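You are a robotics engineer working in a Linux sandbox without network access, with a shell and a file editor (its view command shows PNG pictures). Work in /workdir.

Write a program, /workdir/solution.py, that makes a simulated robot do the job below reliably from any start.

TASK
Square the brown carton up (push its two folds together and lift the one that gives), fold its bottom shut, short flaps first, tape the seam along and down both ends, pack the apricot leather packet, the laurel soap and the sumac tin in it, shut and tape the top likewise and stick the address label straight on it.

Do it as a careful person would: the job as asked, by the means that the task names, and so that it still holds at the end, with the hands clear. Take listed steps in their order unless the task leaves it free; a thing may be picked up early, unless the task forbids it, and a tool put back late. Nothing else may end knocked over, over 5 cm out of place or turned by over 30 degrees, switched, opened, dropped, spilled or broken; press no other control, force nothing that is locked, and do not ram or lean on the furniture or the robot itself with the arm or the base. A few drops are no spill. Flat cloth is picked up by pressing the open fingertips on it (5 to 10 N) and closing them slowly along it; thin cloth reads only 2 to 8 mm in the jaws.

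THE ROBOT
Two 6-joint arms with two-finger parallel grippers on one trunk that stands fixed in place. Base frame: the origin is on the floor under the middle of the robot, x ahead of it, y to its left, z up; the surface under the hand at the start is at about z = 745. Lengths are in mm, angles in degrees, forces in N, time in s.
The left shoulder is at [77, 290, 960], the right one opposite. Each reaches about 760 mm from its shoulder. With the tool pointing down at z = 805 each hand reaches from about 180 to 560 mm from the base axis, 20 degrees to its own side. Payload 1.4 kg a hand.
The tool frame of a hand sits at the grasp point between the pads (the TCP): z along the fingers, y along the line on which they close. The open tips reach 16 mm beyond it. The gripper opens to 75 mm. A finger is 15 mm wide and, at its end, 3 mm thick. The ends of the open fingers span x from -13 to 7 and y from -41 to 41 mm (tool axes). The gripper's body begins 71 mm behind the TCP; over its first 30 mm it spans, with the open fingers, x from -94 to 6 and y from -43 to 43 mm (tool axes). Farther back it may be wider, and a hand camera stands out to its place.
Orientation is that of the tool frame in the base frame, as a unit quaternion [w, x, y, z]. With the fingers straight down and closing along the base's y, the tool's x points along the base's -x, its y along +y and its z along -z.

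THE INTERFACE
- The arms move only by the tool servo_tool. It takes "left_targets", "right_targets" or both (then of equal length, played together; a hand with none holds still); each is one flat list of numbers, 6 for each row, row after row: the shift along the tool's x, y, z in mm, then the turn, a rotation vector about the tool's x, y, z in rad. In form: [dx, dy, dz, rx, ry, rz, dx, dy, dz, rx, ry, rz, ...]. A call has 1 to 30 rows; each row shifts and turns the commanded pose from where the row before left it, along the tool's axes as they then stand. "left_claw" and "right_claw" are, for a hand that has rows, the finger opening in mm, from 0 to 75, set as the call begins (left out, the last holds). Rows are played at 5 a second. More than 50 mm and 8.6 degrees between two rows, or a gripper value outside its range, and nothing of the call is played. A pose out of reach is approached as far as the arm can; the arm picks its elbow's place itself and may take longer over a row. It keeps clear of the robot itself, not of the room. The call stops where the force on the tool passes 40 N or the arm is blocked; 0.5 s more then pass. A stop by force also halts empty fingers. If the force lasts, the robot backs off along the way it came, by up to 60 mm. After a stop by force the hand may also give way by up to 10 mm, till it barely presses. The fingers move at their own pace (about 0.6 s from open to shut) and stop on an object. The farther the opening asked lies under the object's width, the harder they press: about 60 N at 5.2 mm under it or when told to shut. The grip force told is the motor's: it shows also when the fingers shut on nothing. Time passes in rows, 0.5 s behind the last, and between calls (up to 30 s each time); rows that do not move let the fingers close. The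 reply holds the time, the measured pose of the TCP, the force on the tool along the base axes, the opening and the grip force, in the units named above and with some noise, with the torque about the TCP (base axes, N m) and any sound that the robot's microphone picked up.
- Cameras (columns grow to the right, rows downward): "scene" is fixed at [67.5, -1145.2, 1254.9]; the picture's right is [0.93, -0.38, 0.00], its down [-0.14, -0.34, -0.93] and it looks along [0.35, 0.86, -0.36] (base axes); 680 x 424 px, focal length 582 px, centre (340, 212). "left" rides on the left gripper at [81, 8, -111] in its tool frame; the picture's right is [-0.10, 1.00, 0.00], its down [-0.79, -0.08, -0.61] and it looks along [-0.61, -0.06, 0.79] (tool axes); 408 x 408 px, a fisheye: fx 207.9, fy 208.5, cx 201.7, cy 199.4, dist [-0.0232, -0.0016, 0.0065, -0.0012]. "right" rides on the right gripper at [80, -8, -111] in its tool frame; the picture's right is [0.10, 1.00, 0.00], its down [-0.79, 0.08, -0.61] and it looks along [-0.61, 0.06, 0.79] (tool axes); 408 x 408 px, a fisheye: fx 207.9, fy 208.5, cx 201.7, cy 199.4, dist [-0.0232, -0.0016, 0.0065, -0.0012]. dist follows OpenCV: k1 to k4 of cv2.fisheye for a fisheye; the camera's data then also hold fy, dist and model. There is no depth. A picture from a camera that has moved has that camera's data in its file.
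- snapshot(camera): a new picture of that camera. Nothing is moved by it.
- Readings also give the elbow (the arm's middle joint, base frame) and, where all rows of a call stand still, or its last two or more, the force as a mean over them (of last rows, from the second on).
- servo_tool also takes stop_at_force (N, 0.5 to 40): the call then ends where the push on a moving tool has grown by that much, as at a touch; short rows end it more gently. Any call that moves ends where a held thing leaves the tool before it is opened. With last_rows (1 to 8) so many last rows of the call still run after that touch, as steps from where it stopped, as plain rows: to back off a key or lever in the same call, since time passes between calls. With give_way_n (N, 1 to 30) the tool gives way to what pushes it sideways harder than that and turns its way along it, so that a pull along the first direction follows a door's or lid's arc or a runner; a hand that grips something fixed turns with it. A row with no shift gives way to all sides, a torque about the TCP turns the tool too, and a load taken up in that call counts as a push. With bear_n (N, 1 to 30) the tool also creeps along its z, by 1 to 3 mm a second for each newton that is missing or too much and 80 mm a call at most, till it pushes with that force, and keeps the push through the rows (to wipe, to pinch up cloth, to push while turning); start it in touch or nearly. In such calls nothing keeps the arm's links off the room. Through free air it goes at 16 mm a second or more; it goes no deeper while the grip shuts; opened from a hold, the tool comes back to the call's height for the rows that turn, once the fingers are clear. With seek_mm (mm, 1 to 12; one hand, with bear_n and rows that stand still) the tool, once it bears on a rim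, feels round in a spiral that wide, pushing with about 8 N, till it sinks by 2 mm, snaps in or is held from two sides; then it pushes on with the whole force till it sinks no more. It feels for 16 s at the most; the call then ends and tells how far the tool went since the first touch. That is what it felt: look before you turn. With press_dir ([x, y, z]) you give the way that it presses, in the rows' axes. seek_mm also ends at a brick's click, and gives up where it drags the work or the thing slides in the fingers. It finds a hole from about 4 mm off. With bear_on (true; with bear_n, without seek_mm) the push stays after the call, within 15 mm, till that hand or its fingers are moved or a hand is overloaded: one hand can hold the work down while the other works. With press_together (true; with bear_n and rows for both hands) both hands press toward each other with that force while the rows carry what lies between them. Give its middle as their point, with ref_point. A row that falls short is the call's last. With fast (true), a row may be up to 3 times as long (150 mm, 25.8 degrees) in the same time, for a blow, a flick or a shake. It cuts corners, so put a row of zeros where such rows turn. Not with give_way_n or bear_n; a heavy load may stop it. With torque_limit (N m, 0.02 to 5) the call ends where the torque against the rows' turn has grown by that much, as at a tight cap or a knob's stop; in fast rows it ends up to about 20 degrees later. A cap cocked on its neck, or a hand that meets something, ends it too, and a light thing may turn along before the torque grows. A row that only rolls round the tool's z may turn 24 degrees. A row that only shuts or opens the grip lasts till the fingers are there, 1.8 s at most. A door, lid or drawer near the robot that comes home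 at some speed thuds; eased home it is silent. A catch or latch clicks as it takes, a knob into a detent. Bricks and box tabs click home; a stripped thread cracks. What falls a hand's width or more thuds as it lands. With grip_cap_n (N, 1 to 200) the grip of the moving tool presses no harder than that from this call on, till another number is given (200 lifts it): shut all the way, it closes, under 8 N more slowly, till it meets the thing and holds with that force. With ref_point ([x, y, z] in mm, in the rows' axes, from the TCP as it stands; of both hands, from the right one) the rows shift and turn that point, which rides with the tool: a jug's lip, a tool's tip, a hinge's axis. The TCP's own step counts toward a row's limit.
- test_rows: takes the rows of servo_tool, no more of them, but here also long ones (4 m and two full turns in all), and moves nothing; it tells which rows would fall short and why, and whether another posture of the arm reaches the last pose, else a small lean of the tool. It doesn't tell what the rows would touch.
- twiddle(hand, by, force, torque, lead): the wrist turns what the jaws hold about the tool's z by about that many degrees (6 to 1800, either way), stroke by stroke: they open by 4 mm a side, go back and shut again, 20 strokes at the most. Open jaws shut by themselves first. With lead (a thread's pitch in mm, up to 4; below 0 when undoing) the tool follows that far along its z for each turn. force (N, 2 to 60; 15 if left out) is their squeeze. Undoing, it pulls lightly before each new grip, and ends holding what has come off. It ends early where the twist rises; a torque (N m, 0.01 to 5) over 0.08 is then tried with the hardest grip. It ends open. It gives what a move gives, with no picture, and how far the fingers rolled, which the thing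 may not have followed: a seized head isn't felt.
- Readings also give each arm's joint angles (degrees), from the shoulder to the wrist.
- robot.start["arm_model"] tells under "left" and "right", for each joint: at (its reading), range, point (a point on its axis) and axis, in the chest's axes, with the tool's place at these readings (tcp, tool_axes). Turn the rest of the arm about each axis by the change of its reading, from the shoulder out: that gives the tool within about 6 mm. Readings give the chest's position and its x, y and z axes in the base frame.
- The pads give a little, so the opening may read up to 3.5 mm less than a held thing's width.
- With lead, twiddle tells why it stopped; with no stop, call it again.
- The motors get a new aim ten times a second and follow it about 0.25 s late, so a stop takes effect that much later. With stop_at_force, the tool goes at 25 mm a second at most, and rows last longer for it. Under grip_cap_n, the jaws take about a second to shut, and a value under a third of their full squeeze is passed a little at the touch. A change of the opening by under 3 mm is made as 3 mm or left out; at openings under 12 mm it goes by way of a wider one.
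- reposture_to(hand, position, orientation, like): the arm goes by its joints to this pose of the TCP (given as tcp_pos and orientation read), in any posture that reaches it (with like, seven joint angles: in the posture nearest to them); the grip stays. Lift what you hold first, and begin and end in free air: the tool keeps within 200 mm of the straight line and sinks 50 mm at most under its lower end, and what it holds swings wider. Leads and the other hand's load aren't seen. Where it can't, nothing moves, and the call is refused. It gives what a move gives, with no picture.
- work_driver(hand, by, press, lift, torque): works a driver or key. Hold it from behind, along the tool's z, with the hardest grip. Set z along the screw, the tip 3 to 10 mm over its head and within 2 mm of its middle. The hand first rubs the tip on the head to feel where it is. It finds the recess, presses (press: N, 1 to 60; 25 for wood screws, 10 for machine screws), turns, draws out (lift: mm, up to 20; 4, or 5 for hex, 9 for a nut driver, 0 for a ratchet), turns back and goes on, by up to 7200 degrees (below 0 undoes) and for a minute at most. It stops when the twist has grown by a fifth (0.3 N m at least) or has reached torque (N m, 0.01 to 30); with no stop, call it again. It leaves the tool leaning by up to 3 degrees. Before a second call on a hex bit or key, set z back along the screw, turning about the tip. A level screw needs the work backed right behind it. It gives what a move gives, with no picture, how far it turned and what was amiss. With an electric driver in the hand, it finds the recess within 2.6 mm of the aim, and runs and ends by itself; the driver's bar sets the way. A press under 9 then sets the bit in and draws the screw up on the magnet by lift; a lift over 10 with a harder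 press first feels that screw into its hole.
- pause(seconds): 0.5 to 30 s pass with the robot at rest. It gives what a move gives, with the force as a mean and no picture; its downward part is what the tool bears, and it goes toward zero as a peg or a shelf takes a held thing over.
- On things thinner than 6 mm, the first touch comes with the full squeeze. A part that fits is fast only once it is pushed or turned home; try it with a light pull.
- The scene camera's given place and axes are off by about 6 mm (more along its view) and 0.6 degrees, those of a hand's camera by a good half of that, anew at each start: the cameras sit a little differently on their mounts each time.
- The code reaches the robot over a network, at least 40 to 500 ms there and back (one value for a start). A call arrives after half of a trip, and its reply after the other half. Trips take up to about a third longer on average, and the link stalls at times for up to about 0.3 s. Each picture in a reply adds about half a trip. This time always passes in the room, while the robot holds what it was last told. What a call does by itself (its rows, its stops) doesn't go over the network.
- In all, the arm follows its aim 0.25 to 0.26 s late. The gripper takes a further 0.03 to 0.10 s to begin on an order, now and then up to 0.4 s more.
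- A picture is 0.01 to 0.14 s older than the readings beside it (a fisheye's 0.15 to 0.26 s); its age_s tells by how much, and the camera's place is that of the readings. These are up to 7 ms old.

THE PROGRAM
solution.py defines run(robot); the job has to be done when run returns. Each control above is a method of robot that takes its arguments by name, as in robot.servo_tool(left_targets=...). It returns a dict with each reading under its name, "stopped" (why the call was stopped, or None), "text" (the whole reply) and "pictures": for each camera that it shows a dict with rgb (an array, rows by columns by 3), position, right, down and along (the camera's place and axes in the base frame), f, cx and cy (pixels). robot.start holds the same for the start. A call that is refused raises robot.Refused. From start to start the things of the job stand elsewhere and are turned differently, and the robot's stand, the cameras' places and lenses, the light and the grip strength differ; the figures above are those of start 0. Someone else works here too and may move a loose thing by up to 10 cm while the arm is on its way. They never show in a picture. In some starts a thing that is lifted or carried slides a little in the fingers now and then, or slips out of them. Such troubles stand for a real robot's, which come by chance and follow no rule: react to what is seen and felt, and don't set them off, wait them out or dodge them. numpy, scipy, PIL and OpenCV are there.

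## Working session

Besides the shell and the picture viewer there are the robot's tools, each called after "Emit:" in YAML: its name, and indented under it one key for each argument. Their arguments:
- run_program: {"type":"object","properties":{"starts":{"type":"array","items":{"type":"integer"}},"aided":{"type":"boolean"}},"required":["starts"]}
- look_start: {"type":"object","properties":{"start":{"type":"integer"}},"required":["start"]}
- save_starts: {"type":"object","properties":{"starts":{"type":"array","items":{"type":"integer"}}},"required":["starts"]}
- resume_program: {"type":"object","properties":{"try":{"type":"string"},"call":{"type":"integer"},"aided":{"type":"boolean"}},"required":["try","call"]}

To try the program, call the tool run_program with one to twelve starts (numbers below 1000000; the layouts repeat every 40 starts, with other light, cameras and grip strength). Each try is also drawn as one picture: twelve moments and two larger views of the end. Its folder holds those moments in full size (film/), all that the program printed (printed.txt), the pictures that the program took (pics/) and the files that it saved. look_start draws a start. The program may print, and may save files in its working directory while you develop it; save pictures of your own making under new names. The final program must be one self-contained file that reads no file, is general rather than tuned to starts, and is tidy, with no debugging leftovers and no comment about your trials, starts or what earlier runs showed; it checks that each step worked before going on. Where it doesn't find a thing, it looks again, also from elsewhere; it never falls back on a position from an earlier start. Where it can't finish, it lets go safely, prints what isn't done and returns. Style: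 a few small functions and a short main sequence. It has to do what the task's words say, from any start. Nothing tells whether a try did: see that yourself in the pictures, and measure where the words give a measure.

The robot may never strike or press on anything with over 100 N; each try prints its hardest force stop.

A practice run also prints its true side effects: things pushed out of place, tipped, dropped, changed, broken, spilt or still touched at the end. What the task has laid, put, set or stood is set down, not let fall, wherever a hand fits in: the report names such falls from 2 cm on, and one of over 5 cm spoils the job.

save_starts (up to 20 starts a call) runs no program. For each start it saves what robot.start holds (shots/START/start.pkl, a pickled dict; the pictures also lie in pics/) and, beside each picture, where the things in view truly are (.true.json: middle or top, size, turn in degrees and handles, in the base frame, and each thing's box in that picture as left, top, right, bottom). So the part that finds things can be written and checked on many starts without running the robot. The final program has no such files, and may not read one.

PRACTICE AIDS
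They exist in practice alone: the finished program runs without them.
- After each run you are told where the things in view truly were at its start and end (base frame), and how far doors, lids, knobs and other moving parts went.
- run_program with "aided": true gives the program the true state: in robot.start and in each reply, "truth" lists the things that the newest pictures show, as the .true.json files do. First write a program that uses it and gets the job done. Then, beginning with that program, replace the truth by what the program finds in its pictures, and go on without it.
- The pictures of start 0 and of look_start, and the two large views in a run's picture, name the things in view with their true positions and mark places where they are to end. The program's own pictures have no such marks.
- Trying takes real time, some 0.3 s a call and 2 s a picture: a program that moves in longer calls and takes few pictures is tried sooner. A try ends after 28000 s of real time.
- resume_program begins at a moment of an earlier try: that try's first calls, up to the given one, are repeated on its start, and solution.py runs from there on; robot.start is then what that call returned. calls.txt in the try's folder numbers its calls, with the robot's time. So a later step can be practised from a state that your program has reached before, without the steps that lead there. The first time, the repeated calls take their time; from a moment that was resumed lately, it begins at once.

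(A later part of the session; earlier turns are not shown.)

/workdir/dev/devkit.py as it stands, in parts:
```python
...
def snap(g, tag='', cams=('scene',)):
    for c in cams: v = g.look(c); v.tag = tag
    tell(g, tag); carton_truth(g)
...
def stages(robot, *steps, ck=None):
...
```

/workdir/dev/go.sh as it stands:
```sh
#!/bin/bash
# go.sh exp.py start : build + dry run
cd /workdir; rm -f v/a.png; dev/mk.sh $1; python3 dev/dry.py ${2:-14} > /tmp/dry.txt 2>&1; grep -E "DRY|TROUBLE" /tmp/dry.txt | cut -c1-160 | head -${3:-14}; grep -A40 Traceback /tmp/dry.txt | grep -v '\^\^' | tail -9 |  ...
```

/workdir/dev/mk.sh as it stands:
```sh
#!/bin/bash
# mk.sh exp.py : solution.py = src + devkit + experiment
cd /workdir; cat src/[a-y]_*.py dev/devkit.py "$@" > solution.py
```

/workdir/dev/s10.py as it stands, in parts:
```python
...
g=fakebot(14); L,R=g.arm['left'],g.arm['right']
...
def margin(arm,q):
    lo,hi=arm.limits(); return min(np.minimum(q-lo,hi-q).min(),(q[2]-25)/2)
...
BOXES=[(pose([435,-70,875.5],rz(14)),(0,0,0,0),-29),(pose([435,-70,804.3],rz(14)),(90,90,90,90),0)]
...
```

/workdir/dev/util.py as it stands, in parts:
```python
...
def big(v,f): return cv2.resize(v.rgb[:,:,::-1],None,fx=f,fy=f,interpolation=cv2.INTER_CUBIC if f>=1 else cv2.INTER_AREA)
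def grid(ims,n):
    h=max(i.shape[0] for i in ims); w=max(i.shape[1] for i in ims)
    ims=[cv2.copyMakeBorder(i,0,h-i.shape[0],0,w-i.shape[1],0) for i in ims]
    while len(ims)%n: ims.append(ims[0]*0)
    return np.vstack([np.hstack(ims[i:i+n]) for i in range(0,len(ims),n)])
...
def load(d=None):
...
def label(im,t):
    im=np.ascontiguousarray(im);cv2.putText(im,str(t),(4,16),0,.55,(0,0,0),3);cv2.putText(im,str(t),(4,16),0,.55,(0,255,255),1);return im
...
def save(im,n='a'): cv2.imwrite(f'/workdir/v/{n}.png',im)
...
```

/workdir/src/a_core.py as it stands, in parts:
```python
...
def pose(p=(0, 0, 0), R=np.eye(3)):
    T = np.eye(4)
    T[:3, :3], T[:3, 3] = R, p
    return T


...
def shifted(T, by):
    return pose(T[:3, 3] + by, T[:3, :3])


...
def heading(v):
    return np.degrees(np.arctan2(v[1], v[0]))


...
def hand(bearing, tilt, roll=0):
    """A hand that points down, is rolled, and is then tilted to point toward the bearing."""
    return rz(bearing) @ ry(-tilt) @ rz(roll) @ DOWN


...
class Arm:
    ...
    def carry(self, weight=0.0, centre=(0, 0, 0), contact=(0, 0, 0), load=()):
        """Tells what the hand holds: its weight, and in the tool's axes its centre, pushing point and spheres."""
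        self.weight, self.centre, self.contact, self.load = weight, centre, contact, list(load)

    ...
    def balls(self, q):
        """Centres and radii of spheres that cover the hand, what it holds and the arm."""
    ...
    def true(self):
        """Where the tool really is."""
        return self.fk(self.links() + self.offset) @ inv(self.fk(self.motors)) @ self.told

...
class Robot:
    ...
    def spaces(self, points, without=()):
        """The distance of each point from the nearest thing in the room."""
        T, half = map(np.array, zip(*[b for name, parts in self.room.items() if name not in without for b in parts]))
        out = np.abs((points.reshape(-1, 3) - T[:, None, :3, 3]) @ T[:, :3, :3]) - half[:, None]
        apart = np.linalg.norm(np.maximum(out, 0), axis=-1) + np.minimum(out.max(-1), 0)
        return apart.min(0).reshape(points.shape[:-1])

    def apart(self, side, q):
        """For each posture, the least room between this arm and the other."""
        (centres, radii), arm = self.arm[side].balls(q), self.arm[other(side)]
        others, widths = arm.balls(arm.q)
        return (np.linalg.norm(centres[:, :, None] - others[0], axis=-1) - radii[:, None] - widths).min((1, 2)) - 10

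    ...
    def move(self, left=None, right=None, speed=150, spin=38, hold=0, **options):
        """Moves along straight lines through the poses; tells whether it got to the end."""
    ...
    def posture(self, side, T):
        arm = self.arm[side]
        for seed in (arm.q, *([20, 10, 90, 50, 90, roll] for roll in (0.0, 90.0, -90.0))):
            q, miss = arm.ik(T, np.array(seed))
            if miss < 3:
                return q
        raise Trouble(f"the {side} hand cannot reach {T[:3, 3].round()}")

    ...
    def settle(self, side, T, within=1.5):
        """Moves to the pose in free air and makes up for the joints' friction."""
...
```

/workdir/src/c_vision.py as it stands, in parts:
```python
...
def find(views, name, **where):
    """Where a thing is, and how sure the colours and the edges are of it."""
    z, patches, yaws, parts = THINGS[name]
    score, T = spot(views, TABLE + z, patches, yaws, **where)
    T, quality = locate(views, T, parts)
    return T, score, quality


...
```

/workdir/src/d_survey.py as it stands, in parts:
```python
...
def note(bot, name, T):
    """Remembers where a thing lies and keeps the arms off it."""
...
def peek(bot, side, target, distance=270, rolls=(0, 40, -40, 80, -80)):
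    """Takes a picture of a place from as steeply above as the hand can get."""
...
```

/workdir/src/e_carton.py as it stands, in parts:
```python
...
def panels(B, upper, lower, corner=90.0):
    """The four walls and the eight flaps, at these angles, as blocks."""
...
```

```bash
cd /workdir/dev; cat s1.py; cat e21.py | head -60; ls ../runs/037* ../runs/038*; python3 -c "
from util import *
V,a,_=load('036'); print([(v.n,v.name,getattr(v,'tag','')) for v in V])
V,a,_=load('037'); print([(v.n,v.name,getattr(v,'tag','')) for v in V])
V,a,_=load('038'); print([(v.n,v.name,getattr(v,'tag','')) for v in V])
"
```

```text
from util import *
S=start(14); A={s:Arm(S,s) for s in SIDES}
print(A['right'].range.T)
def tip(p, R, x=-1.0, y=0.0): return pose(np.asarray(p, float) - R @ [x, y, 16], R)
def margin(a,T):
    best=None
    for seed in ([20,10,90,50,90,0],[0,10,100,40,40,80],[20,10,90,0,60,-60]):
        q,m=a.ik(T,np.array(seed,float))
        if m<2:
            mg=np.minimum(q-a.range[:,0],a.range[:,1]-q); F,p,d=a.chain(q)
            pts=np.vstack([p[3],p[4],at(F,[[81,0,-111],[-44,0,-100]])])
            body=min(np.hypot(np.maximum(pts[:,0]-165,0),np.maximum(pts[:,2]-885,0))-35)
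            return mg.min(),mg.argmin()+1,body,q
        if best is None or m<best: best=m
    return -best,0,0,q
if __name__=='__main__':
  for name,grip in (('nat35',tip([-85,-27.5,12],ry(-35)@DOWN)),('nat20',tip([-100,-27.5,12],ry(-20)@DOWN)),('rev0',tip([-70,-27.5,12],rz(180)@DOWN)),('rev15',tip([-70,-27.5,12],ry(-15)@rz(180)@DOWN))):
    print(name)
    for x,y in ((400,-40),(450,-40),(500,-40),(430,120),(480,120)):
        out=[]
        for yaw in (-40,-20,0,20,40,60):
            w=[]
            for top in (931,856):
                B=pose([x,y,top],rz(yaw))
                for p,al in (((125,0,-55),70),((125,0,12),65),((-125,0,12),45),((-125,0,-55),45),((-135,0,-55),80)):
                    T=B@pose(p,ry(al)@rx(90))@pose([-99,56,-33])@grip
                    m=margin(A['right'],T); w.append((min(m[0],m[2]/2),m[1] if m[0]<m[2]/2 else 'b',len(w)))
            k=min(w,key=lambda t:t[0]); out.append(f'{yaw}:{k[0]:.0f}(j{k[1]},{k[2]})'.ljust(17))
        print((x,y),*out)
def run(robot):
    g, st = restore(robot, '/workdir/runs/036_start14/ck_upright.pkl'); held = st['held'] @ pose([0, -6, 0]); r = g.arm['right']
    try:
        r.carry(3.4, at(held, [-10, -10, 30]), at(held, [99, -56, 33]))
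        U = lambda p, a: pose(p, ry(a) @ rx(90)) @ pose([-99, 56, -33]) @ inv(held)
        RP = rx(-45) @ ry(-20) @ rz(90) @ DOWN
        RP = rx(-40) @ ry(-15) @ DOWN
        g.move(left=shifted(g.arm['left'].goal, [-20, 80, 30])); g.swing(left=tip([490, -60, 810], RP), left_claw=0)
        g.move(left=tip([490, -60, 756], RP), right=U([570, -170, 790], 55), speed=80); g.move(left=tip([490, -60, 756], RP), left_push=[0, 0, -12], speed=5, hold=2); snap(g, 'above', ('scene', 'left'))
        g.move(right=U([570, -170, 768], 55), speed=30); tell(g)
        g.move(right=U([570, -170, 768], 55), right_push=[0, 0, -8], hold=3); snap(g, 'down', ('scene', 'left'))
        for x in (540, 480, 420):
            g.move(right=U([x, -170, 768], 55), right_push=[-1.5, 0, -8], speed=40); snap(g, x, ('scene', 'left'))
        checkpoint(g, 'rolled', held=held)
        for a in (80,):
            g.move(right=U([420, -170, 768], a), spin=20); snap(g, a, ('scene', 'left'))
        g.move(right=U([400, -170, 830], 80), right_push=[0, 0, 0], speed=30); snap(g, 'lift', ('scene', 'left'))
        print([t['name'] for t in g.robot.last['truth']])
    finally: dump(g)
../runs/037_start14:
calls.txt
ck_rolled.pkl
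film
film.png
log.pkl
pics
printed.txt
solution.py

../runs/038_start14:
calls.txt
ck_rolled.pkl
film
film.png
log.pkl
pics
printed.txt
solution.py
[(28, 'right', (-25, -45, 190)), (30, 'right', (-70, -95, 170)), (33, 'right', 'on'), (35, 'right', 'grip'), (37, 'right', 'up'), (38, 'scene', 'up'), (41, 'left', (450, -60, 900)), (43, 'left', (380, -90, 860)), (44, 'scene', 'upright')]
[(49, 'scene', 'above'), (50, 'left', 'above'), (53, 'scene', 'down'), (54, 'left', 'down'), (56, 'scene', 540), (57, 'left', 540), (59, 'scene', 480), (60, 'left', 480), (62, 'scene', 420), (63, 'left', 420), (65, 'scene', 80), (66, 'left', 80), (68, 'scene', 'lift'), (69, 'left', 'lift')]
[(49, 'scene', 'above'), (50, 'right', 'above'), (53, 'scene', 'down'), (54, 'left', 'down'), (56, 'scene', 510), (57, 'left', 510), (59, 'scene', 500), (60, 'left', 500), (62, 'scene', 420), (63, 'left', 420), (65, 'scene', 'lift'), (66, 'left', 'lift'), (67, 'right', 'lift')]
```

```bash
cd /workdir/dev; cat e20.py; python3 -c "
from util import *
V,a,_=load('036'); W,_,_=load('038')
ims=[label(big(v,1.6)[:520],v.n) for v in (V[0],V[1],V[6],V[7],W[3],W[11])]
save(grid(ims,3))
"
```

```text
def run(robot):
    g, st = restore(robot, '/workdir/runs/023_start14/ck_survey.pkl')
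    try:
        G = pose([432, -490, 745], rz(-5.3)); r = g.arm['right']
        g.swing(left=pose([330, 200, 950], DOWN), right=pose([400, -480, 900], DOWN), right_claw=75)
        for p in ((-25, -45, 190), (-70, -95, 170)):
            g.move(right=G @ aim(g, 'right', p, [60, -45, 50], off=20), hold=3); snap(g, p, ('right',))
        grip = tip([-85, -27.5, 12], ry(-35) @ DOWN)
        g.move(right=G @ shifted(grip, [0, 0, 60]), right_claw=45); g.move(right=G @ grip, speed=50, hold=2); snap(g, 'on', ('right',))
        g.grip('right', 0, 6); snap(g, 'grip', ('right',))
        held = inv(r.true()) @ G; print(held)
        r.carry(3.5, at(held, [-10, -10, 30]), at(held, [99, -56, 33]))
        g.move(right=shifted(G @ grip, [0, 0, 120]), speed=60, hold=4); snap(g, 'up', ('right', 'scene')); print('strain', r.strain() * 100, 'err', (r.links() + r.offset - r.q) * 10)
        for t in g.robot.last['truth']:
            if 'gun' in t['name']: print(t)
        checkpoint(g, 'up', G=G, held=held)
        U = lambda p, a: pose(p, ry(a) @ rx(90)) @ pose([-99, 56, -33]) @ inv(held)
        g.move(right=U([500, -200, 850], 60), hold=4); print('strain', r.strain() * 100, 'err', (r.links() + r.offset - r.q) * 10, r.q)
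        for eye in ((450, -60, 900), (380, -90, 860), (540, -70, 950)):
            try: g.swing(left=aim(g, 'left', np.add(eye, [-40, 60, 0]), [495, -200, 880], up=(0, 0, 1), off=15), hold=3); snap(g, eye, ('left',))
            except Trouble as e: print('DRY', e)
        snap(g, 'upright'); checkpoint(g, 'upright', G=G, held=held)
    finally: dump(g)
```

View /workdir/v/a.png

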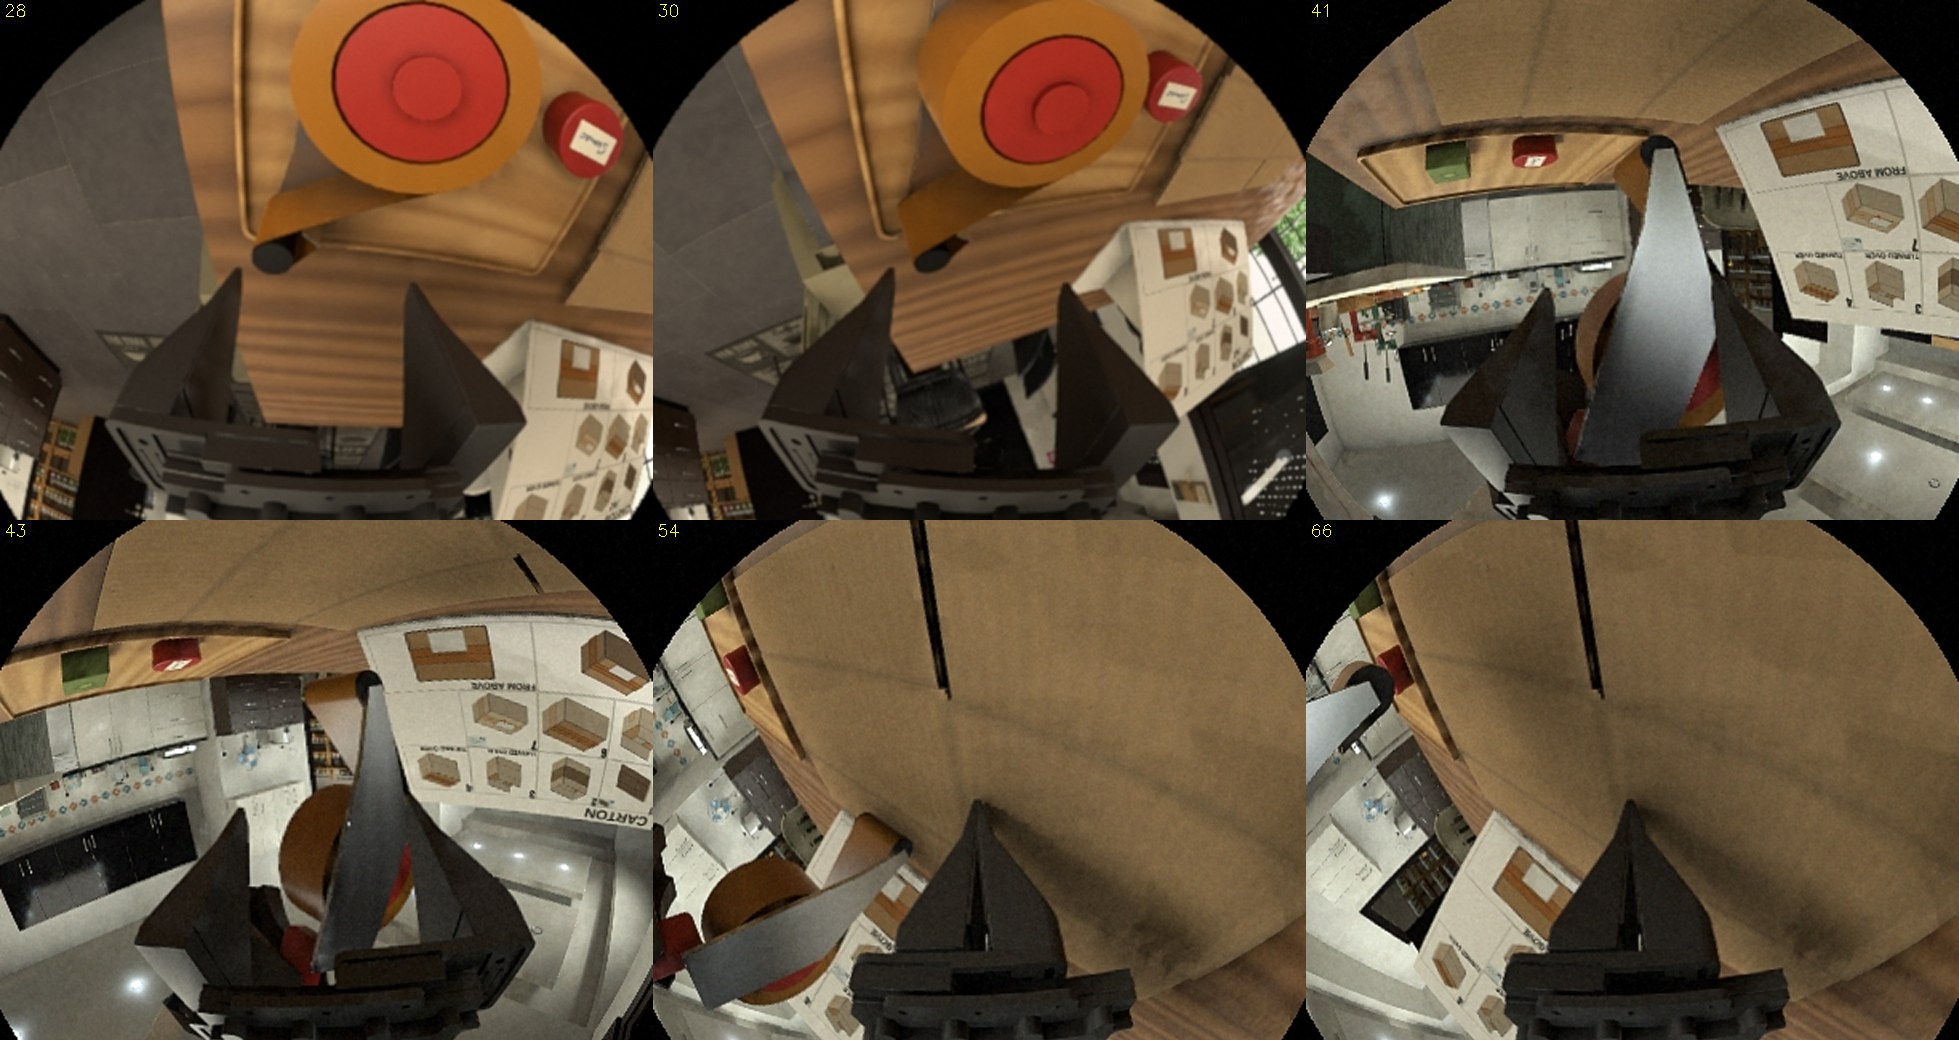

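```bash
cd /workdir/dev; python3 -c "
from util import *
V,a,_=load('036'); W,_,_=load('038')
ims=[label(big(v,1.2),v.n) for v in (V[2],V[4],W[1])]
ims+=[label(big(v,1.4)[60:550,250:740],v.n) for v in (V[5],V[8],W[2])]
save(grid(ims,3))
"; cat s10.py
```

```text
from util import *
import sys
g=fakebot(14); L,R=g.arm['left'],g.arm['right']
def crease(a,name): return np.interp(a,[0,30,135],[0,290,380])*(1 if name in('far','near') else 1.47)
def margin(arm,q):
    lo,hi=arm.limits(); return min(np.minimum(q-lo,hi-q).min(),(q[2]-25)/2)
def evaluate(B,lower,name,upper,angles,Tof,side,held,heldT,skip,W=(3,0),finger=0,show=False,down=0):
    arm,oth=g.arm[side],g.arm[other(side)]; arm.width,oth.width=W[1],W[0]
    try: qo=g.posture(oth.side,heldT); q=g.posture(side,Tof(angles[0]))
    except Trouble: return 500
    P=panels(B,upper,lower); g.room['c']=[p for j,p in enumerate(P) if j not in skip]
    clo=g.clearance(oth.side,qo,SIDES)[0]; pen=max(0,8-margin(oth,qo))*2+max(0,12-clo); worst=99; out=[(round(clo),round(margin(oth,qo)))]
    k=WALLS.index(name)
    for a in angles:
        up=[a if n==name else u for n,u in zip(WALLS,upper)]; P=panels(B,up,lower); F=flap(B,name,a); T=Tof(a)
        q,miss=arm.ik(T,q); push=-F[:3,1]*crease(a-upper[k],name)/58
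        g.room['c']=[p for j,p in enumerate(P) if j!=4+k and (j!=k or a<60) and not (k>1 and a>60 and j in (4,5,2,3,9-k+2*(upper[5-k]>80)*0+0) )]
        cl=g.clearance(side,q,SIDES)[0]
        qc=arm.aim_for(np.r_[q,push,np.zeros(6)]); oth.q=oth.aim_for(np.r_[qo,-push*[1,1,0]-down*UP,np.zeros(6)])
        ap=g.apart(side,qc)[0]+10; oth.q=qo; ap=min(ap,g.apart(side,q)[0]+10); jm=min(margin(arm,q),margin(arm,qc)+2)
        pen+=miss*3+max(0,9-jm)*2+max(0,16-cl)*.7+max(0,22-ap)*.7
        pad=ci=0
        if finger:
            pad=finger*T[:3,1]@F[:3,1]
            g.room['c']=[P[4+k]]; ci=g.spaces(at(T,[(x_,-finger*W[1]/2,z) for x_,z in ((4,16),(-6,16),(5,-20),(-40,-20),(5,-50))])).min()
            pen+=max(0,(.25 if a<80 else -1)-pad)*60+max(0,10-ci)
        worst=min(worst,cl+6,ap); out.append((round(cl),round(ap),round(jm))+((round(pad,1),round(ci)) if finger else ()))
    if show: print('   ',out)
    return pen-min(worst,30)*.5
BOXES=[(pose([435,-70,875.5],rz(14)),(0,0,0,0),-29),(pose([435,-70,804.3],rz(14)),(90,90,90,90),0)]
def lin(B,name,x,finger=0,W=0,r=58):
    def T(a):
        s=np.clip(a/125,0,1); p=x[0:4]*(1-s)+x[4:8]*s
        return touching(flap(B,name,a),B[:3,:3]@hand(*p[:3]),r,p[3],finger,W)
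    return T
def far(x,show=False):
    return sum(evaluate(B,lo,'far',[0,0,b,0],(-8,20,50,75,100,127),lin(B,'far',x,-1,44),'right','near',pinch(flap(B,'near',0),x[8],38,x[9],1),(5,1),(3,44),-1,show) for B,lo,b in BOXES)+abs(x[3])*.1+abs(x[7])*.1+abs(x[9])*.1+np.abs(x[:3]-x[4:7]).sum()*.05
def near(x,show=False):
    return sum(evaluate(B,lo,'near',[95,0,b,0],(-8,20,50,75,100,127),lin(B,'near',x),'right','left',pinch(flap(B,'left',b),28,38,0),(6,2),(3,0),0,show) for B,lo,b in BOXES)+abs(x[3])*.1+abs(x[7])*.1+np.abs(x[:3]-x[4:7]).sum()*.05
def opt(f,x,sc,n=400):
    x=np.array(x,float); rng=np.random.default_rng(1); best=f(x)
    for i in range(n):
        y=x+rng.normal(0,1,x.shape)*sc*rng.choice([.3,1,2])*(rng.random(x.shape)<.4); c=f(y)
        if c<best: best,x=c,y
    print(f.__name__,'cost',round(best,1),x.round().astype(int).tolist()); f(x,True)
if __name__=='__main__':
  if sys.argv[1]=='far':
    x=[37,32,44,20,58,25,37,0,45,0]; far(np.array(x,float),True); opt(far,x,[8,5,10,5]*2+[5,6],900)
  else:
    opt(near,[41,45,-30,0,41,42,-30,0],[8,5,10,5]*2,500)
```

View /workdir/v/a.png

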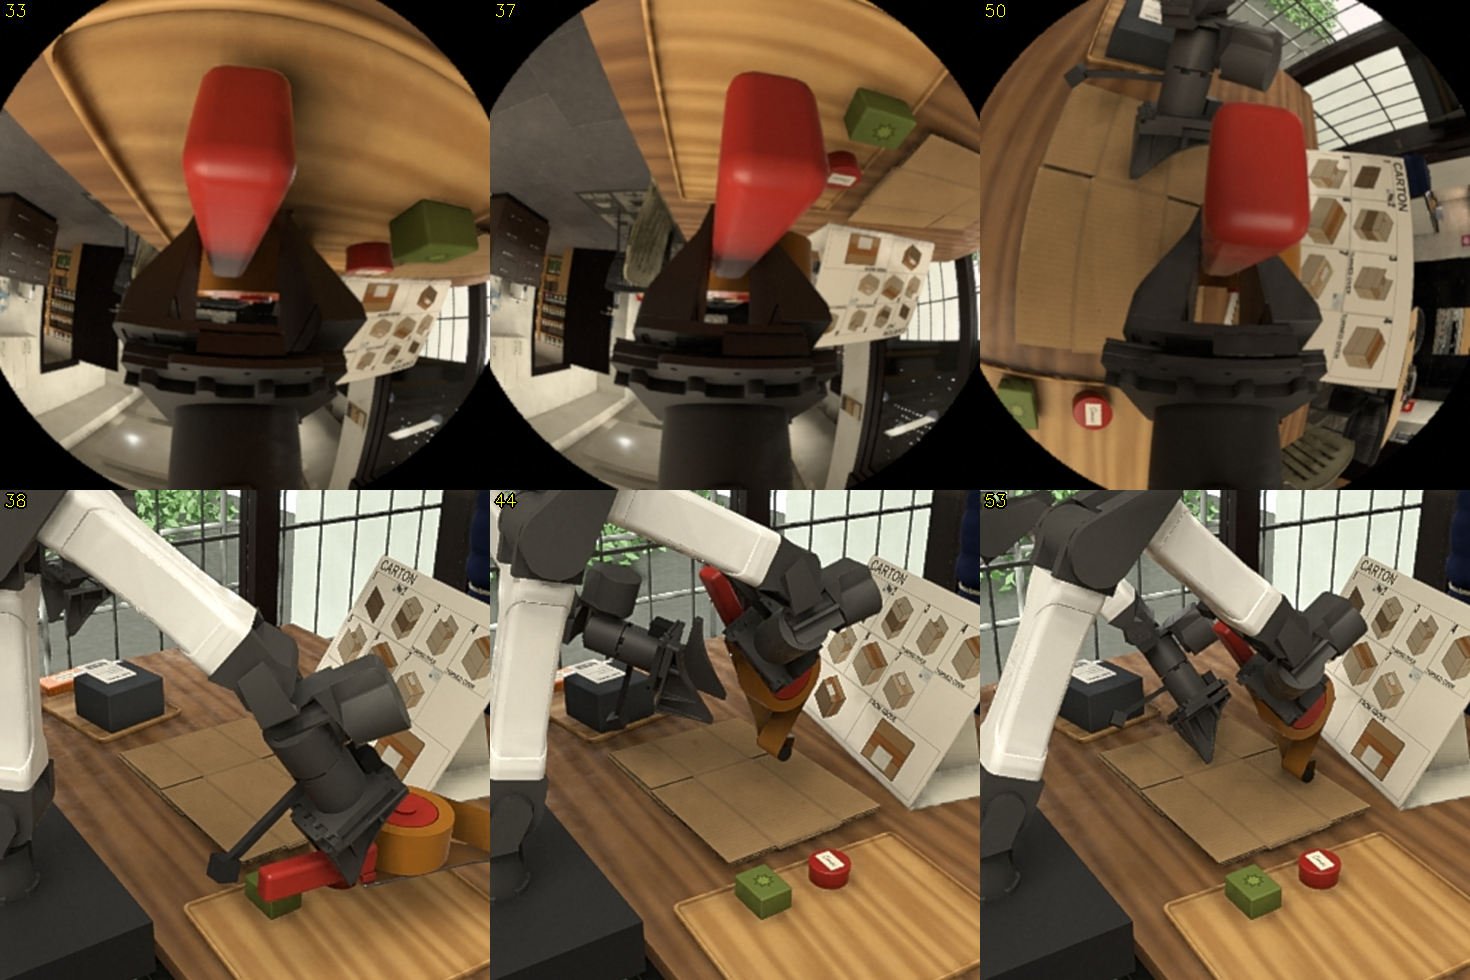

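```bash
cd /workdir/dev; cat > s13.py <<'EOF'
from s10 import *
ROLLER=np.array([103,-59,34.])
def upright(p,a): return pose(p,ry(a)@rx(90))@pose(-ROLLER)
BALLS=[(0,0,34,56),(103,-59,22,13),(103,-59,46,13),(70,-35,12,22),(70,-35,45,20),*[(x,-27.5,32,20) for x in (-90,-120,-150,-172)]]
grip=tip([-72,-27.5,12],ry(-45)@DOWN)
R.carry(3.2,load=[(*at(inv(grip),b[:3]),b[3]) for b in BALLS]); R.width=22
path=[((135,0,4),66),((125,0,59),64),((110,0,71),58),((70,0,71),50),((30,0,71),45),((-40,0,71),45),((-114,0,71),45),((-125,0,4),45),((-130,0,4),70)]
for B,lo,_ in BOXES:
    g.room['c']=panels(B,[90]*4,lo)
    qs=[]
    for p,a in path:
        T=B@upright(p,a)@grip
        try: q=g.posture('right',T)
        except Trouble: q=R.ik(T,qs[-1])[0]; print('miss',R.ik(T,qs[-1])[1])
        qs.append(q); R.q=q
        c,r=R.balls(q)
        print(p,a,q.round(),'m',round(margin(R,q)),'trunk',round((g.spaces(c,('c','table'))-r).min()))
    for bear,tilt,w in ((-45,60,75),(-55,60,75),(-45,70,75),(-55,70,75),(-60,50,75),(-90,80,0)):
      for x in (-60,-30,0):
        L.width=w; T=tip(at(B,[x,0 if w else -15,61]),B[:3,:3]@hand(bear,tilt),x=4)
        try: L.q=g.posture('left',T)
        except Trouble: print(bear,tilt,x,'no'); continue
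        c,r=L.balls(L.q); cam=(g.spaces(c[:,:1])-r[0]).min()
        print('  ',bear,tilt,x,'m',round(margin(L,L.q)),'cam',round(cam),'apart',(g.apart('right',np.array(qs[:6]))+10).round())
EOF
python3 s13.py
```

```text
(135, 0, 4) 66 [13. 42. 50. 65. 45. 89.] m 12 trunk 111
(125, 0, 59) 64 [13. 40. 41. 74. 45. 89.] m 8 trunk 113
(110, 0, 71) 58 [13. 24. 67. 58. 45. 89.] m 21 trunk 129
(70, 0, 71) 50 [13.  4. 97. 39. 44. 89.] m 26 trunk 137
(30, 0, 71) 45 [ 13. -10. 115.  31.  44.  89.] m 26 trunk 136
(-40, 0, 71) 45 [ 13. -26. 125.  36.  44.  89.] m 27 trunk 127
(-114, 0, 71) 45 [ 12. -43. 132.  47.  44.  88.] m 28 trunk 109
(-125, 0, 4) 45 [ 12. -49. 149.  36.  43.  88.] m 23 trunk 101
(-130, 0, 4) 70 [ 13. -15. 119.  58.  45.  88.] m 27 trunk 128
   -45 60 -60 m 45 cam 34 apart [113. 117.  92.  40.   3. -45.]
   -45 60 -30 m 44 cam 14 apart [ 87.  92.  70.  21. -20. -62.]
   -45 60 0 m 42 cam 9 apart [ 62.  66.  46.  -5. -36. -45.]
   -55 60 -60 m 46 cam 32 apart [107. 112.  87.  36.  -2. -44.]
   -55 60 -30 m 45 cam 25 apart [ 81.  85.  64.  15. -24. -56.]
   -55 60 0 m 43 cam 25 apart [ 56.  58.  39. -10. -36. -40.]
   -45 70 -60 m 47 cam 31 apart [129. 134. 111.  58.  23. -25.]
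   -45 70 -30 m 49 cam 11 apart [103. 106.  86.  40.  -0. -44.]
   -45 70 0 m 48 cam 7 apart [ 76.  79.  61.  15. -17. -43.]
   -55 70 -60 m 44 cam 29 apart [120. 124. 103.  54.  17. -24.]
   -55 70 -30 m 47 cam 22 apart [ 94.  97.  77.  33.  -4. -38.]
   -55 70 0 m 48 cam 22 apart [ 70.  70.  53.  10. -17. -34.]
   -60 50 -60 m 40 cam 38 apart [ 86.  93.  69.  20. -23. -61.]
   -60 50 -30 m 38 cam 37 apart [ 61.  69.  48.  -5. -46. -63.]
   -60 50 0 m 36 cam 37 apart [ 37.  43.  21. -31. -52. -35.]
   -90 80 -60 m 40 cam 22 apart [ 98. 103.  80.  31.  -3. -18.]
   -90 80 -30 m 42 cam 22 apart [ 71.  75.  54.  10. -12. -16.]
   -90 80 0 m 43 cam 22 apart [ 46.  49.  29.  -6. -10.   4.]
(135, 0, 4) 66 [13. 40. 68. 48. 45. 89.] m 22 trunk 112
(125, 0, 59) 64 [13. 34. 67. 54. 45. 89.] m 21 trunk 119
(110, 0, 71) 58 [13. 23. 85. 41. 45. 89.] m 26 trunk 130
(70, 0, 71) 50 [ 13.   6. 112.  23.  44.  89.] m 26 trunk 137
(30, 0, 71) 45 [ 13.  -7. 129.  14.  44.  89.] m 26 trunk 137
(-40, 0, 71) 45 [ 13. -24. 141.  19.  44.  89.] m 27 trunk 128
(-114, 0, 71) 45 [ 12. -46. 149.  33.  44.  88.] m 23 trunk 106
(-125, 0, 4) 45 [ 12. -46. 165.  18.  43.  88.] m 8 trunk 56
(-130, 0, 4) 70 [ 13. -13. 133.  41.  45.  88.] m 27 trunk 112
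   -45 60 -60 m 48 cam 34 apart [113. 117.  92.  40.   3. -45.]
   -45 60 -30 m 47 cam 14 apart [ 87.  92.  70.  21. -20. -62.]
   -45 60 0 m 46 cam 9 apart [ 62.  66.  46.  -5. -36. -45.]
   -55 60 -60 m 48 cam 32 apart [107. 112.  87.  36.  -2. -44.]
   -55 60 -30 m 48 cam 25 apart [ 81.  85.  64.  15. -24. -56.]
   -55 60 0 m 46 cam 25 apart [ 56.  58.  39. -10. -36. -40.]
   -45 70 -60 m 42 cam 31 apart [129. 134. 111.  58.  23. -25.]
   -45 70 -30 m 42 cam 11 apart [103. 106.  86.  40.  -0. -44.]
   -45 70 0 m 43 cam 7 apart [ 76.  79.  61.  15. -17. -43.]
   -55 70 -60 m 39 cam 29 apart [120. 124. 103.  54.  17. -24.]
   -55 70 -30 m 40 cam 22 apart [ 94.  97.  77.  33.  -4. -38.]
   -55 70 0 m 41 cam 22 apart [ 70.  70.  53.  10. -17. -34.]
   -60 50 -60 m 45 cam 38 apart [ 86.  93.  69.  20. -23. -61.]
   -60 50 -30 m 43 cam 37 apart [ 61.  69.  48.  -5. -46. -63.]
   -60 50 0 m 41 cam 37 apart [ 37.  43.  21. -31. -52. -35.]
   -90 80 -60 m 24 cam 22 apart [ 98. 103.  80.  31.  -3. -18.]
   -90 80 -30 m 27 cam 22 apart [ 71.  75.  54.  10. -12. -16.]
   -90 80 0 m 31 cam 22 apart [ 46.  49.  29.  -6. -10.   4.]
```

```bash
cd /workdir; cat > src/h_tape.py <<'EOF'


# ---------------------------------------------------------------- taping

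ROLLER = np.array([103, -59, 34.0])
GUN_BALLS = [(0, 0, 34, 56), (103, -59, 22, 13), (103, -59, 46, 13), (70, -35, 12, 22), (70, -35, 45, 20),
             *[(x, -27.5, 32, 20) for x in (-90, -120, -150, -172)]]
GUN_GRIP = tip([-72, -27.5, 12], ry(-45) @ DOWN)


def see(bot, side, name, distance=260):
    """Looks for a thing where it was last seen."""
    T = bot.known[name]
    views = [peek(bot, side, T[:3, 3], distance, rolls) for rolls in ((40, 20, 0), (-40, -20, 0))]
    T, score, quality = find(views, name, near=T[:2, 3], reach=(260, 260))
    print(name, T[:3, 3], heading(T[:3, 0]), score, quality)
    note(bot, name, pose([*T[:2, 3], TABLE], T[:3, :3]))
    return T


def hold_gun(bot, held):
    """Notes how the gun lies in the right hand."""
    bot.known["held"] = held
    bot.arm["right"].carry(3.2, at(held, [-10, -10, 30]), at(held, ROLLER), [(*at(held, b[:3]), b[3]) for b in GUN_BALLS])


def rolling(bot, x, z, angle):
    """The right hand's pose with the gun's roller at this place over the seam and its nose down by the angle."""
    return bot.known["box"] @ pose([x, 0, z], ry(angle) @ rx(90)) @ pose(-ROLLER) @ inv(bot.known["held"])


def take_gun(bot):
    G = see(bot, "right", "gun")
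    bot.go("right", shifted(G @ GUN_GRIP, 60 * UP), 50)
    bot.settle("right", shifted(G @ GUN_GRIP, 35 * UP))
    bot.move(right=G @ GUN_GRIP, speed=50, hold=2)
    snap(bot, "on", ("right",))
    print(bot.grip("right", 0, 6))
    snap(bot, "grip", ("right",))
    hold_gun(bot, inv(bot.arm["right"].true()) @ G)
    del bot.room["gun"]
    bot.move(right=shifted(G @ GUN_GRIP, 90 * UP), speed=60, hold=2)
    snap(bot, "up", ("right",))
    bot.go("right", shifted(rolling(bot, 40, 120, 55), -130 * bot.known["box"][:3, 1]), hold=2)
    snap(bot, "upright", ("right", "scene"))


def press_flaps(bot):
    """Lays the long flaps down with the left hand's open fingertips, one on each."""
    def on(z):
        return tip(at(B, [-45, 0, z]), B[:3, :3] @ hand(-50, 65), x=4)

    B = bot.known["box"]
    bot.go("left", on(125), 75)
    bot.arm["left"].carry(contact=(4, 0, 16))
    for z, force in ((100, 0), (88, 5), (76, 9), (64, 12), (59, 14)):
        bot.move(left=on(z), left_push=-force * UP, speed=30, hold=2)
        snap(bot, z)
EOF
cat > dev/e31.py <<'EOF'
def look_gun(g):
    G = g.arm['right'].true() @ g.known['held']
    for p in ([60, -30, 30], ):
        for eye in ((330, 20, 1080), (440, 0, 1060), (520, 20, 1040)):
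            try: g.go('left', aim(g, 'left', eye, at(G, p), up=(0, 0, 1), off=15), hold=3); snap(g, eye, ('left',))
            except Trouble as e: print('DRY', e)
def run(robot): stages(robot, take_gun, look_gun, press_flaps, ck='058_start14/ck_fold_long')
EOF
dev/go.sh dev/e31.py 14
```

```text
DRY: call 265 room right gun -2 [ 361. -519.  786.]
DRY: call 266 room right gun -18 [ 361. -519.  778.]
TROUBLE the right hand cannot reach [ 426. -194. 1171.]
built
```

```bash
cd /workdir; sed -i 's/shifted(rolling(bot, 40, 120, 55), -130 \* /shifted(rolling(bot, 40, 60, 50), -170 * /' src/h_tape.py; dev/go.sh dev/e31.py 14
```

```text
DRY: call 265 room right gun -2 [ 361. -519.  786.]
DRY: call 266 room right gun -18 [ 361. -519.  778.]
DRY the left hand cannot reach [ 511. -116. 1058.]
built
```

Emit:
resume_program:
  try: "058_start14"
  call: 258
  aided: true

```text
start 14: the program ran to its end; ended at 623 s after 31 calls; force stops 0; side effects: parcel back bottom is still touched; parcel front bottom is still touched; parcel gun is still touched; picture: runs/059_start14/film.png
truly, at the start (base frame, mm): apricot leather packet middle [402.0, 390.0, 760.0], turned -170.0 degrees; brown carton inside top [446.0, -24.0, 823.0], turned -90.0 degrees; laurel soap middle [360.0, -362.0, 766.0], turned -90.0 degrees; sumac tin middle [460.0, -366.0, 763.0], turned -94.0 degrees; address label middle [427.0, 255.0, 825.0], turned -170.0 degrees; brown carton back bottom flap middle [402.0, -174.0, 756.0], turned to 0.0 degrees (shut 90.0, open 0.0); brown carton right bottom flap middle [406.0, -209.0, 749.0], turned to -0.0 degrees (shut 90.0, open 0.0); brown carton left bottom flap middle [406.0, 11.0, 753.0], turned to 0.0 degrees (shut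 90.0, open 0.0); label feeder middle [433.0, 222.0, 787.0], turned -170.0 degrees; brown carton front bottom flap middle [402.0, -24.0, 747.0], turned to 0.0 degrees (shut 90.0, open 0.0); brown carton back wall middle [496.0, -173.0, 756.0], turned to 178.0 degrees (shut 90.0, open 0.0); brown carton right wall middle [496.0, -209.0, 749.0], turned to 2.0 degrees (shut 90.0, open 0.0); brown carton left wall middle [495.0, 12.0, 753.0], turned to 2.0 degrees (shut 90.0, open 0.0); label tray middle [420.0, 297.0, 751.0], turned -170.0 degrees; brown carton back top flap middle [590.0, -173.0, 756.0], turned to 0.0 degrees (shut 90.0, open 0.0); brown carton right top flap middle [586.0, -208.0, 749.0], turned to -0.0 degrees (shut 90.0, open 0.0)
truly, at the end (base frame, mm): brown carton middle [462.0, -133.0, 876.0], turned 15.0 degrees; apricot leather packet middle [402.0, 391.0, 760.0], turned -169.0 degrees; brown carton inside top [442.0, -59.0, 926.0], turned 15.0 degrees; laurel soap middle [360.0, -362.0, 766.0], turned -90.0 degrees; sumac tin middle [460.0, -366.0, 763.0], turned -94.0 degrees; address label middle [427.0, 255.0, 825.0], turned -169.0 degrees; brown carton left bottom flap middle [374.0, -79.0, 926.0], turned to 93.5 degrees (shut 90.0, open 0.0); brown carton back bottom flap middle [438.0, -20.0, 932.0], turned to 90.3 degrees (shut 90.0, open 0.0); brown carton front bottom flap middle [452.0, -97.0, 932.0], turned to 90.3 degrees (shut 90.0, open 0.0); red tape gun middle [478.0, -219.0, 1070.0], turned 17.0 degrees; brown carton left wall middle [337.0, -88.0, 876.0], turned to 87.4 degrees (shut 90.0, open 0.0); brown carton back wall middle [428.0, 16.0, 876.0], turned to 92.6 degrees (shut 90.0, open 0.0); brown carton right bottom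 flap middle [515.0, -38.0, 928.0], turned to 90.2 degrees (shut 90.0, open 0.0); brown carton left top flap middle [337.0, -88.0, 787.0], turned to -0.0 degrees (shut 90.0, open 0.0); brown carton front top flap middle [462.0, -132.0, 783.0], turned to 1.5 degrees (shut 90.0, open 0.0); label feeder middle [433.0, 223.0, 787.0], turned -169.0 degrees
truly, parts that move: brown carton back bottom flap turns from 90 (shut) to 0 (open) degrees: 0 at the start, -28.4 to 90.3 on the way, 90.3 at the end; brown carton right bottom flap turns from 90 (shut) to 0 (open) degrees: -0 at the start, -0 to 90.2 on the way, 90.2 at the end; brown carton left bottom flap turns from 90 (shut) to 0 (open) degrees: 0 at the start, 0 to 93.6 on the way, 93.5 at the end; brown carton front bottom flap turns from 90 (shut) to 0 (open) degrees: 0 at the start, 0 to 90.3 on the way, 90.3 at the end; brown carton back wall turns from 90 (shut) to 0 (open) degrees: 178 at the start, 92.1 to 178 on the way, 92.6 at the end; brown carton right wall turns from 90 (shut) to 0 (open) degrees: 2 at the start, 2 to 87.9 on the way, 87.4 at the end; brown carton left wall turns from 90 (shut) to 0 (open) degrees: 2 at the start, 2 to 87.9 on the way, 87.4 at the end; brown carton back top flap turns from 90 (shut) to 0 (open) degrees: 0 at the start, -0.3 to 1.8 on the way, -0.3 at the end
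      fit [260, 262] [-3.9 -1.8  0.8  3. ] 0.59
gun [ 432.1 -494.7  748. ] -4.227411616964834 1.3374643 0.5941080915468385
268 on l [ 362.   10. 1109.] e[-2.  2.  1.] a0 P[ 0.6 -0.4 -0.8] w28 r [ 347. -514.  770.] e[ 0.  2. -1.] a0 P[-0.4  0.   0.3] w50
      soap[ 360 -362  766]y-90t0 B93 Bb53 C[ 462 -134  876]y15t90 Fb53 L87 Lb94 R87 Rb90 acket[402 391 760]y-169t0 c tin[ 460 -366  763]y-94t0 e gun[ 416 -493  779]y-4t0 label[427 255 825]y-169t0
22.0
270 grip l [ 362.   10. 1109.] e[-2.  2.  1.] a0 P[ 0.7 -0.4 -1. ] w28 r [ 347. -514.  769.] e[ 1.  2. -1.] a0 P[-1.5  0.1  1.9] w22
     e gun[ 416 -492  779]y-4t0
272 up l [ 362.   10. 1109.] e[-2.  2.  1.] a0 P[ 0.7 -0.4 -1. ] w28 r [ 528. -559.  864.] e[-2.  5. -9.] a2 P[-0.5 -0.2  0.7] w22
     e gun[ 413 -490  865]y-4t1
275 upright l [ 362.   10. 1109.] e[-2.  2.  1.] a0 P[ 0.7 -0.4 -1. ] w28 r [ 512. -221.  929.] e[-5. -1. -8.] a2 P[ 0.3 -0.   0.6] w22
     Bt-0 Ft2 e gun[ 478 -219 1069]y17t90
checkpoint take_gun at call 275
275  l [ 362.   10. 1109.] e[-2.  2.  1.] a0 P[ 0.7 -0.4 -1. ] w28 r [ 512. -221.  929.] e[-5. -1. -8.] a2 P[ 0.3 -0.   0.6] w22
277 (330, 20, 1080) l [ 406.  -95. 1064.] e[ 1. -0. -4.] a1 P[-0.1 -0.   0.2] w28 r [ 512. -221.  929.] e[-5. -1. -8.] a2 P[ 0.3 -0.   0.6] w22
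     Lt-0 eeder[433 223 787]y-169t0
DRY the left hand cannot reach [ 472. -133. 1046.]
DRY the left hand cannot reach [ 505. -117. 1039.]
checkpoint look_gun at call 277
277  l [ 406.  -95. 1064.] e[ 1. -0. -4.] a1 P[-0.1 -0.   0.2] w28 r [ 512. -221.  929.] e[-5. -1. -8.] a2 P[ 0.3 -0.   0.6] w22
281 100 l [393. -78. 979.] e[ 2. -1.  2.] a1 P[ 0.5 -0.6 -0.7] w75 r [ 512. -221.  929.] e[-5. -1. -8.] a2 P[ 0.3 -0.   0.6] w22
     e gun[ 478 -219 1070]y17t90
283 88 l [392. -72. 955.] e[  0.   5. -10.] a2 P[-0.3 -0.3 -4.5] w75 r [ 512. -221.  929.] e[-5. -1. -8.] a2 P[ 0.3 -0.   0.6] w22
     Bb69 C[ 462 -133  876]y15t90 Fb75
285 76 l [390. -70. 941.] e[ -1.   8. -12.] a3 P[ 1.  -1.7 -9.5] w75 r [ 512. -221.  929.] e[-5. -1. -8.] a2 P[ 0.1 -0.3  1. ] w22
     Bb86 Fb90
287 64 l [393. -75. 939.] e[ 1.  2. -2.] a1 P[ -0.   -0.1 -12.1] w75 r [ 512. -221.  929.] e[-5. -1. -8.] a2 P[ 0.1 -0.3  1. ] w22
     Bb90
289 59 l [393. -79. 940.] e[ 2. -2.  4.] a1 P[  0.6  -0.5 -14.9] w75 r [ 512. -221.  929.] e[-5. -1. -8.] a2 P[ 0.1 -0.3  1. ] w22
checkpoint press_flaps at call 289
289  l [393. -79. 940.] e[ 2. -2.  4.] a1 P[  0.6  -0.5 -14.9] w75 r [ 512. -221.  929.] e[-5. -1. -8.] a2 P[ 0.1 -0.3  1. ] w22
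```

```bash
cd /workdir/dev; python3 -c "
from util import *
V,a,_=load(); print([(v.n,v.name,getattr(v,'tag','')) for v in V])
ims=[label(big(v,1.2),v.n) for v in (V[3],V[5],V[7])]
ims+=[label(big(v,1.6)[60:550,300:790],v.n) for v in (V[6],V[-1])]
save(grid(ims,3))
"
```

```text
[(260, 'right', ''), (262, 'right', ''), (268, 'right', 'on'), (270, 'right', 'grip'), (272, 'right', 'up'), (274, 'right', 'upright'), (275, 'scene', 'upright'), (277, 'left', (330, 20, 1080)), (281, 'scene', 100), (283, 'scene', 88), (285, 'scene', 76), (287, 'scene', 64), (289, 'scene', 59)]
```

View /workdir/v/a.png

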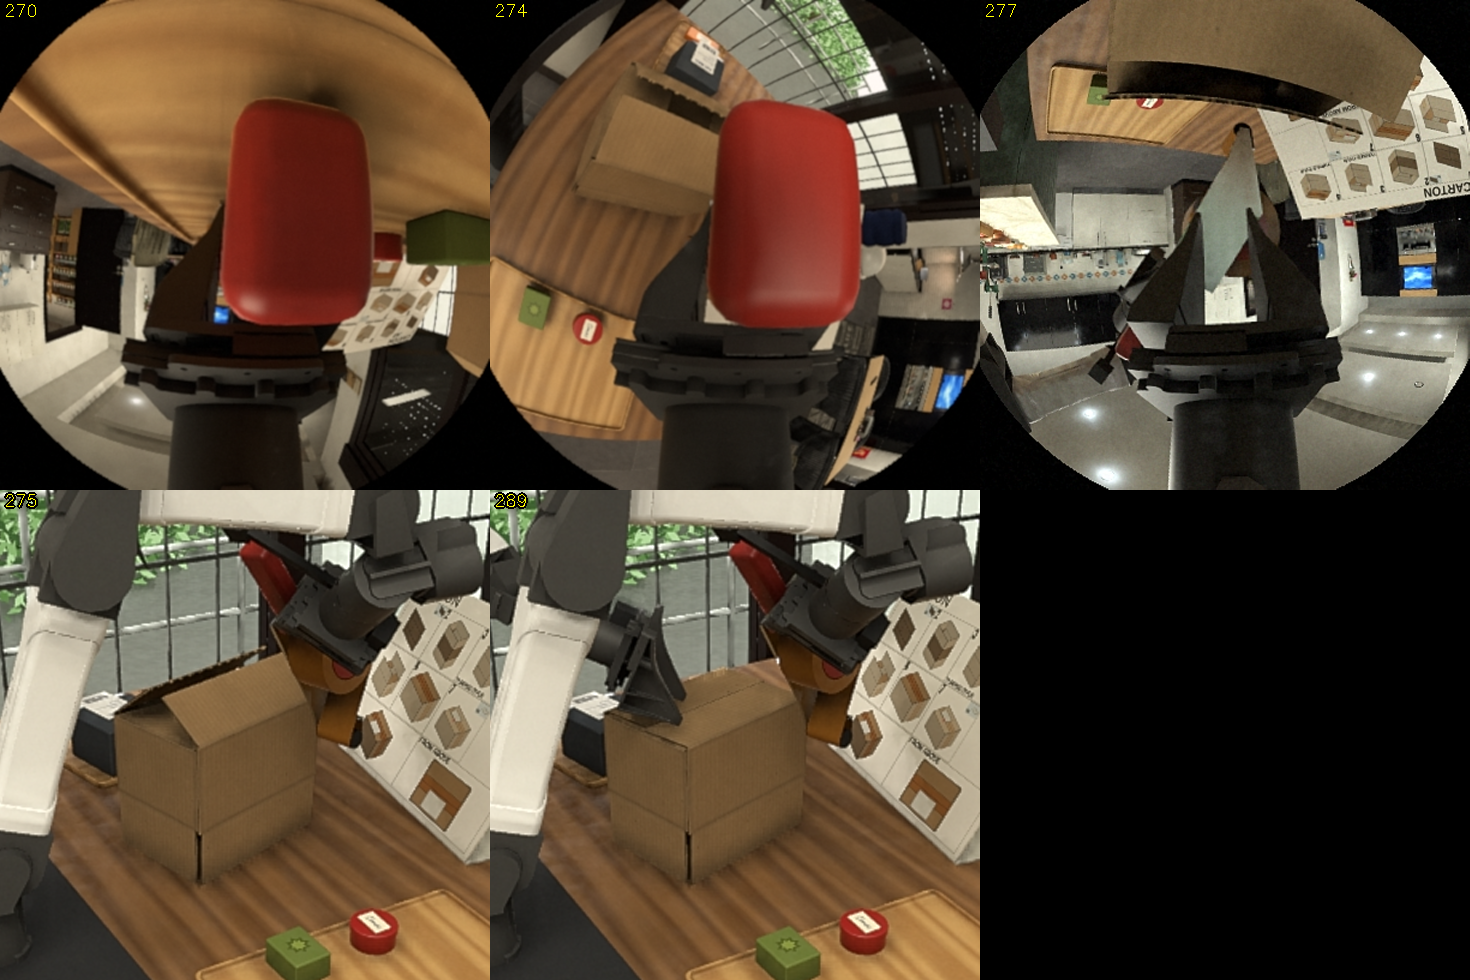

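```bash
cd /workdir; sed -i 's/carry(3.2, at(held, \[-10/carry(3.7, at(held, [-10/' src/h_tape.py
cat > dev/e31.py <<'EOF'
def tape1(g):
    hold_gun(g, g.known['held']); B = g.known['box']; X = B[:3, 0]
    def st(x, z, a, fx, fz, tag=None, **k):
        g.move(right=rolling(g, x, z, a), right_push=fx * X + fz * UP, speed=k.get('speed', 30), hold=2)
        snap(g, (x, z, a), k.get('cams', ('scene',))); print('      roller', at(inv(B) @ g.arm['right'].true(), g.arm['right'].contact))
    g.move(right=[shifted(rolling(g, 150, 30, 64), -130 * B[:3, 1]), rolling(g, 150, 4, 66)], speed=80)
    st(140, 4, 66, 0, 0); st(125, 4, 66, -3, 0); st(125, 30, 65, -3, 1); st(125, 59, 64, -3, 1.5); st(122, 67, 62, -3, -1)
    st(112, 71, 58, -2, -4); st(90, 71, 54, -2, -6, cams=('scene', 'left')); st(65, 71, 50, -2, -8, cams=('scene', 'left'))
def run(robot): stages(robot, tape1, ck='059_start14/ck_press_flaps')
EOF
dev/go.sh dev/e31.py 14
```

```text
TROUBLE the right hand cannot reach [ 533. -170. 1092.]
built
```

```bash
cd /workdir; sed -i 's/g.move(right=\[shifted(rolling(g, 150, 30, 64), -130 \* B\[:3, 1\]), rolling(g, 150, 4, 66)\], speed=80)/g.move(right=[shifted(rolling(g, 150, 4, 55), -130 * B[:3, 1]), rolling(g, 150, 4, 62)], speed=80)/' dev/e31.py; dev/go.sh dev/e31.py 14
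```

```text
built
```

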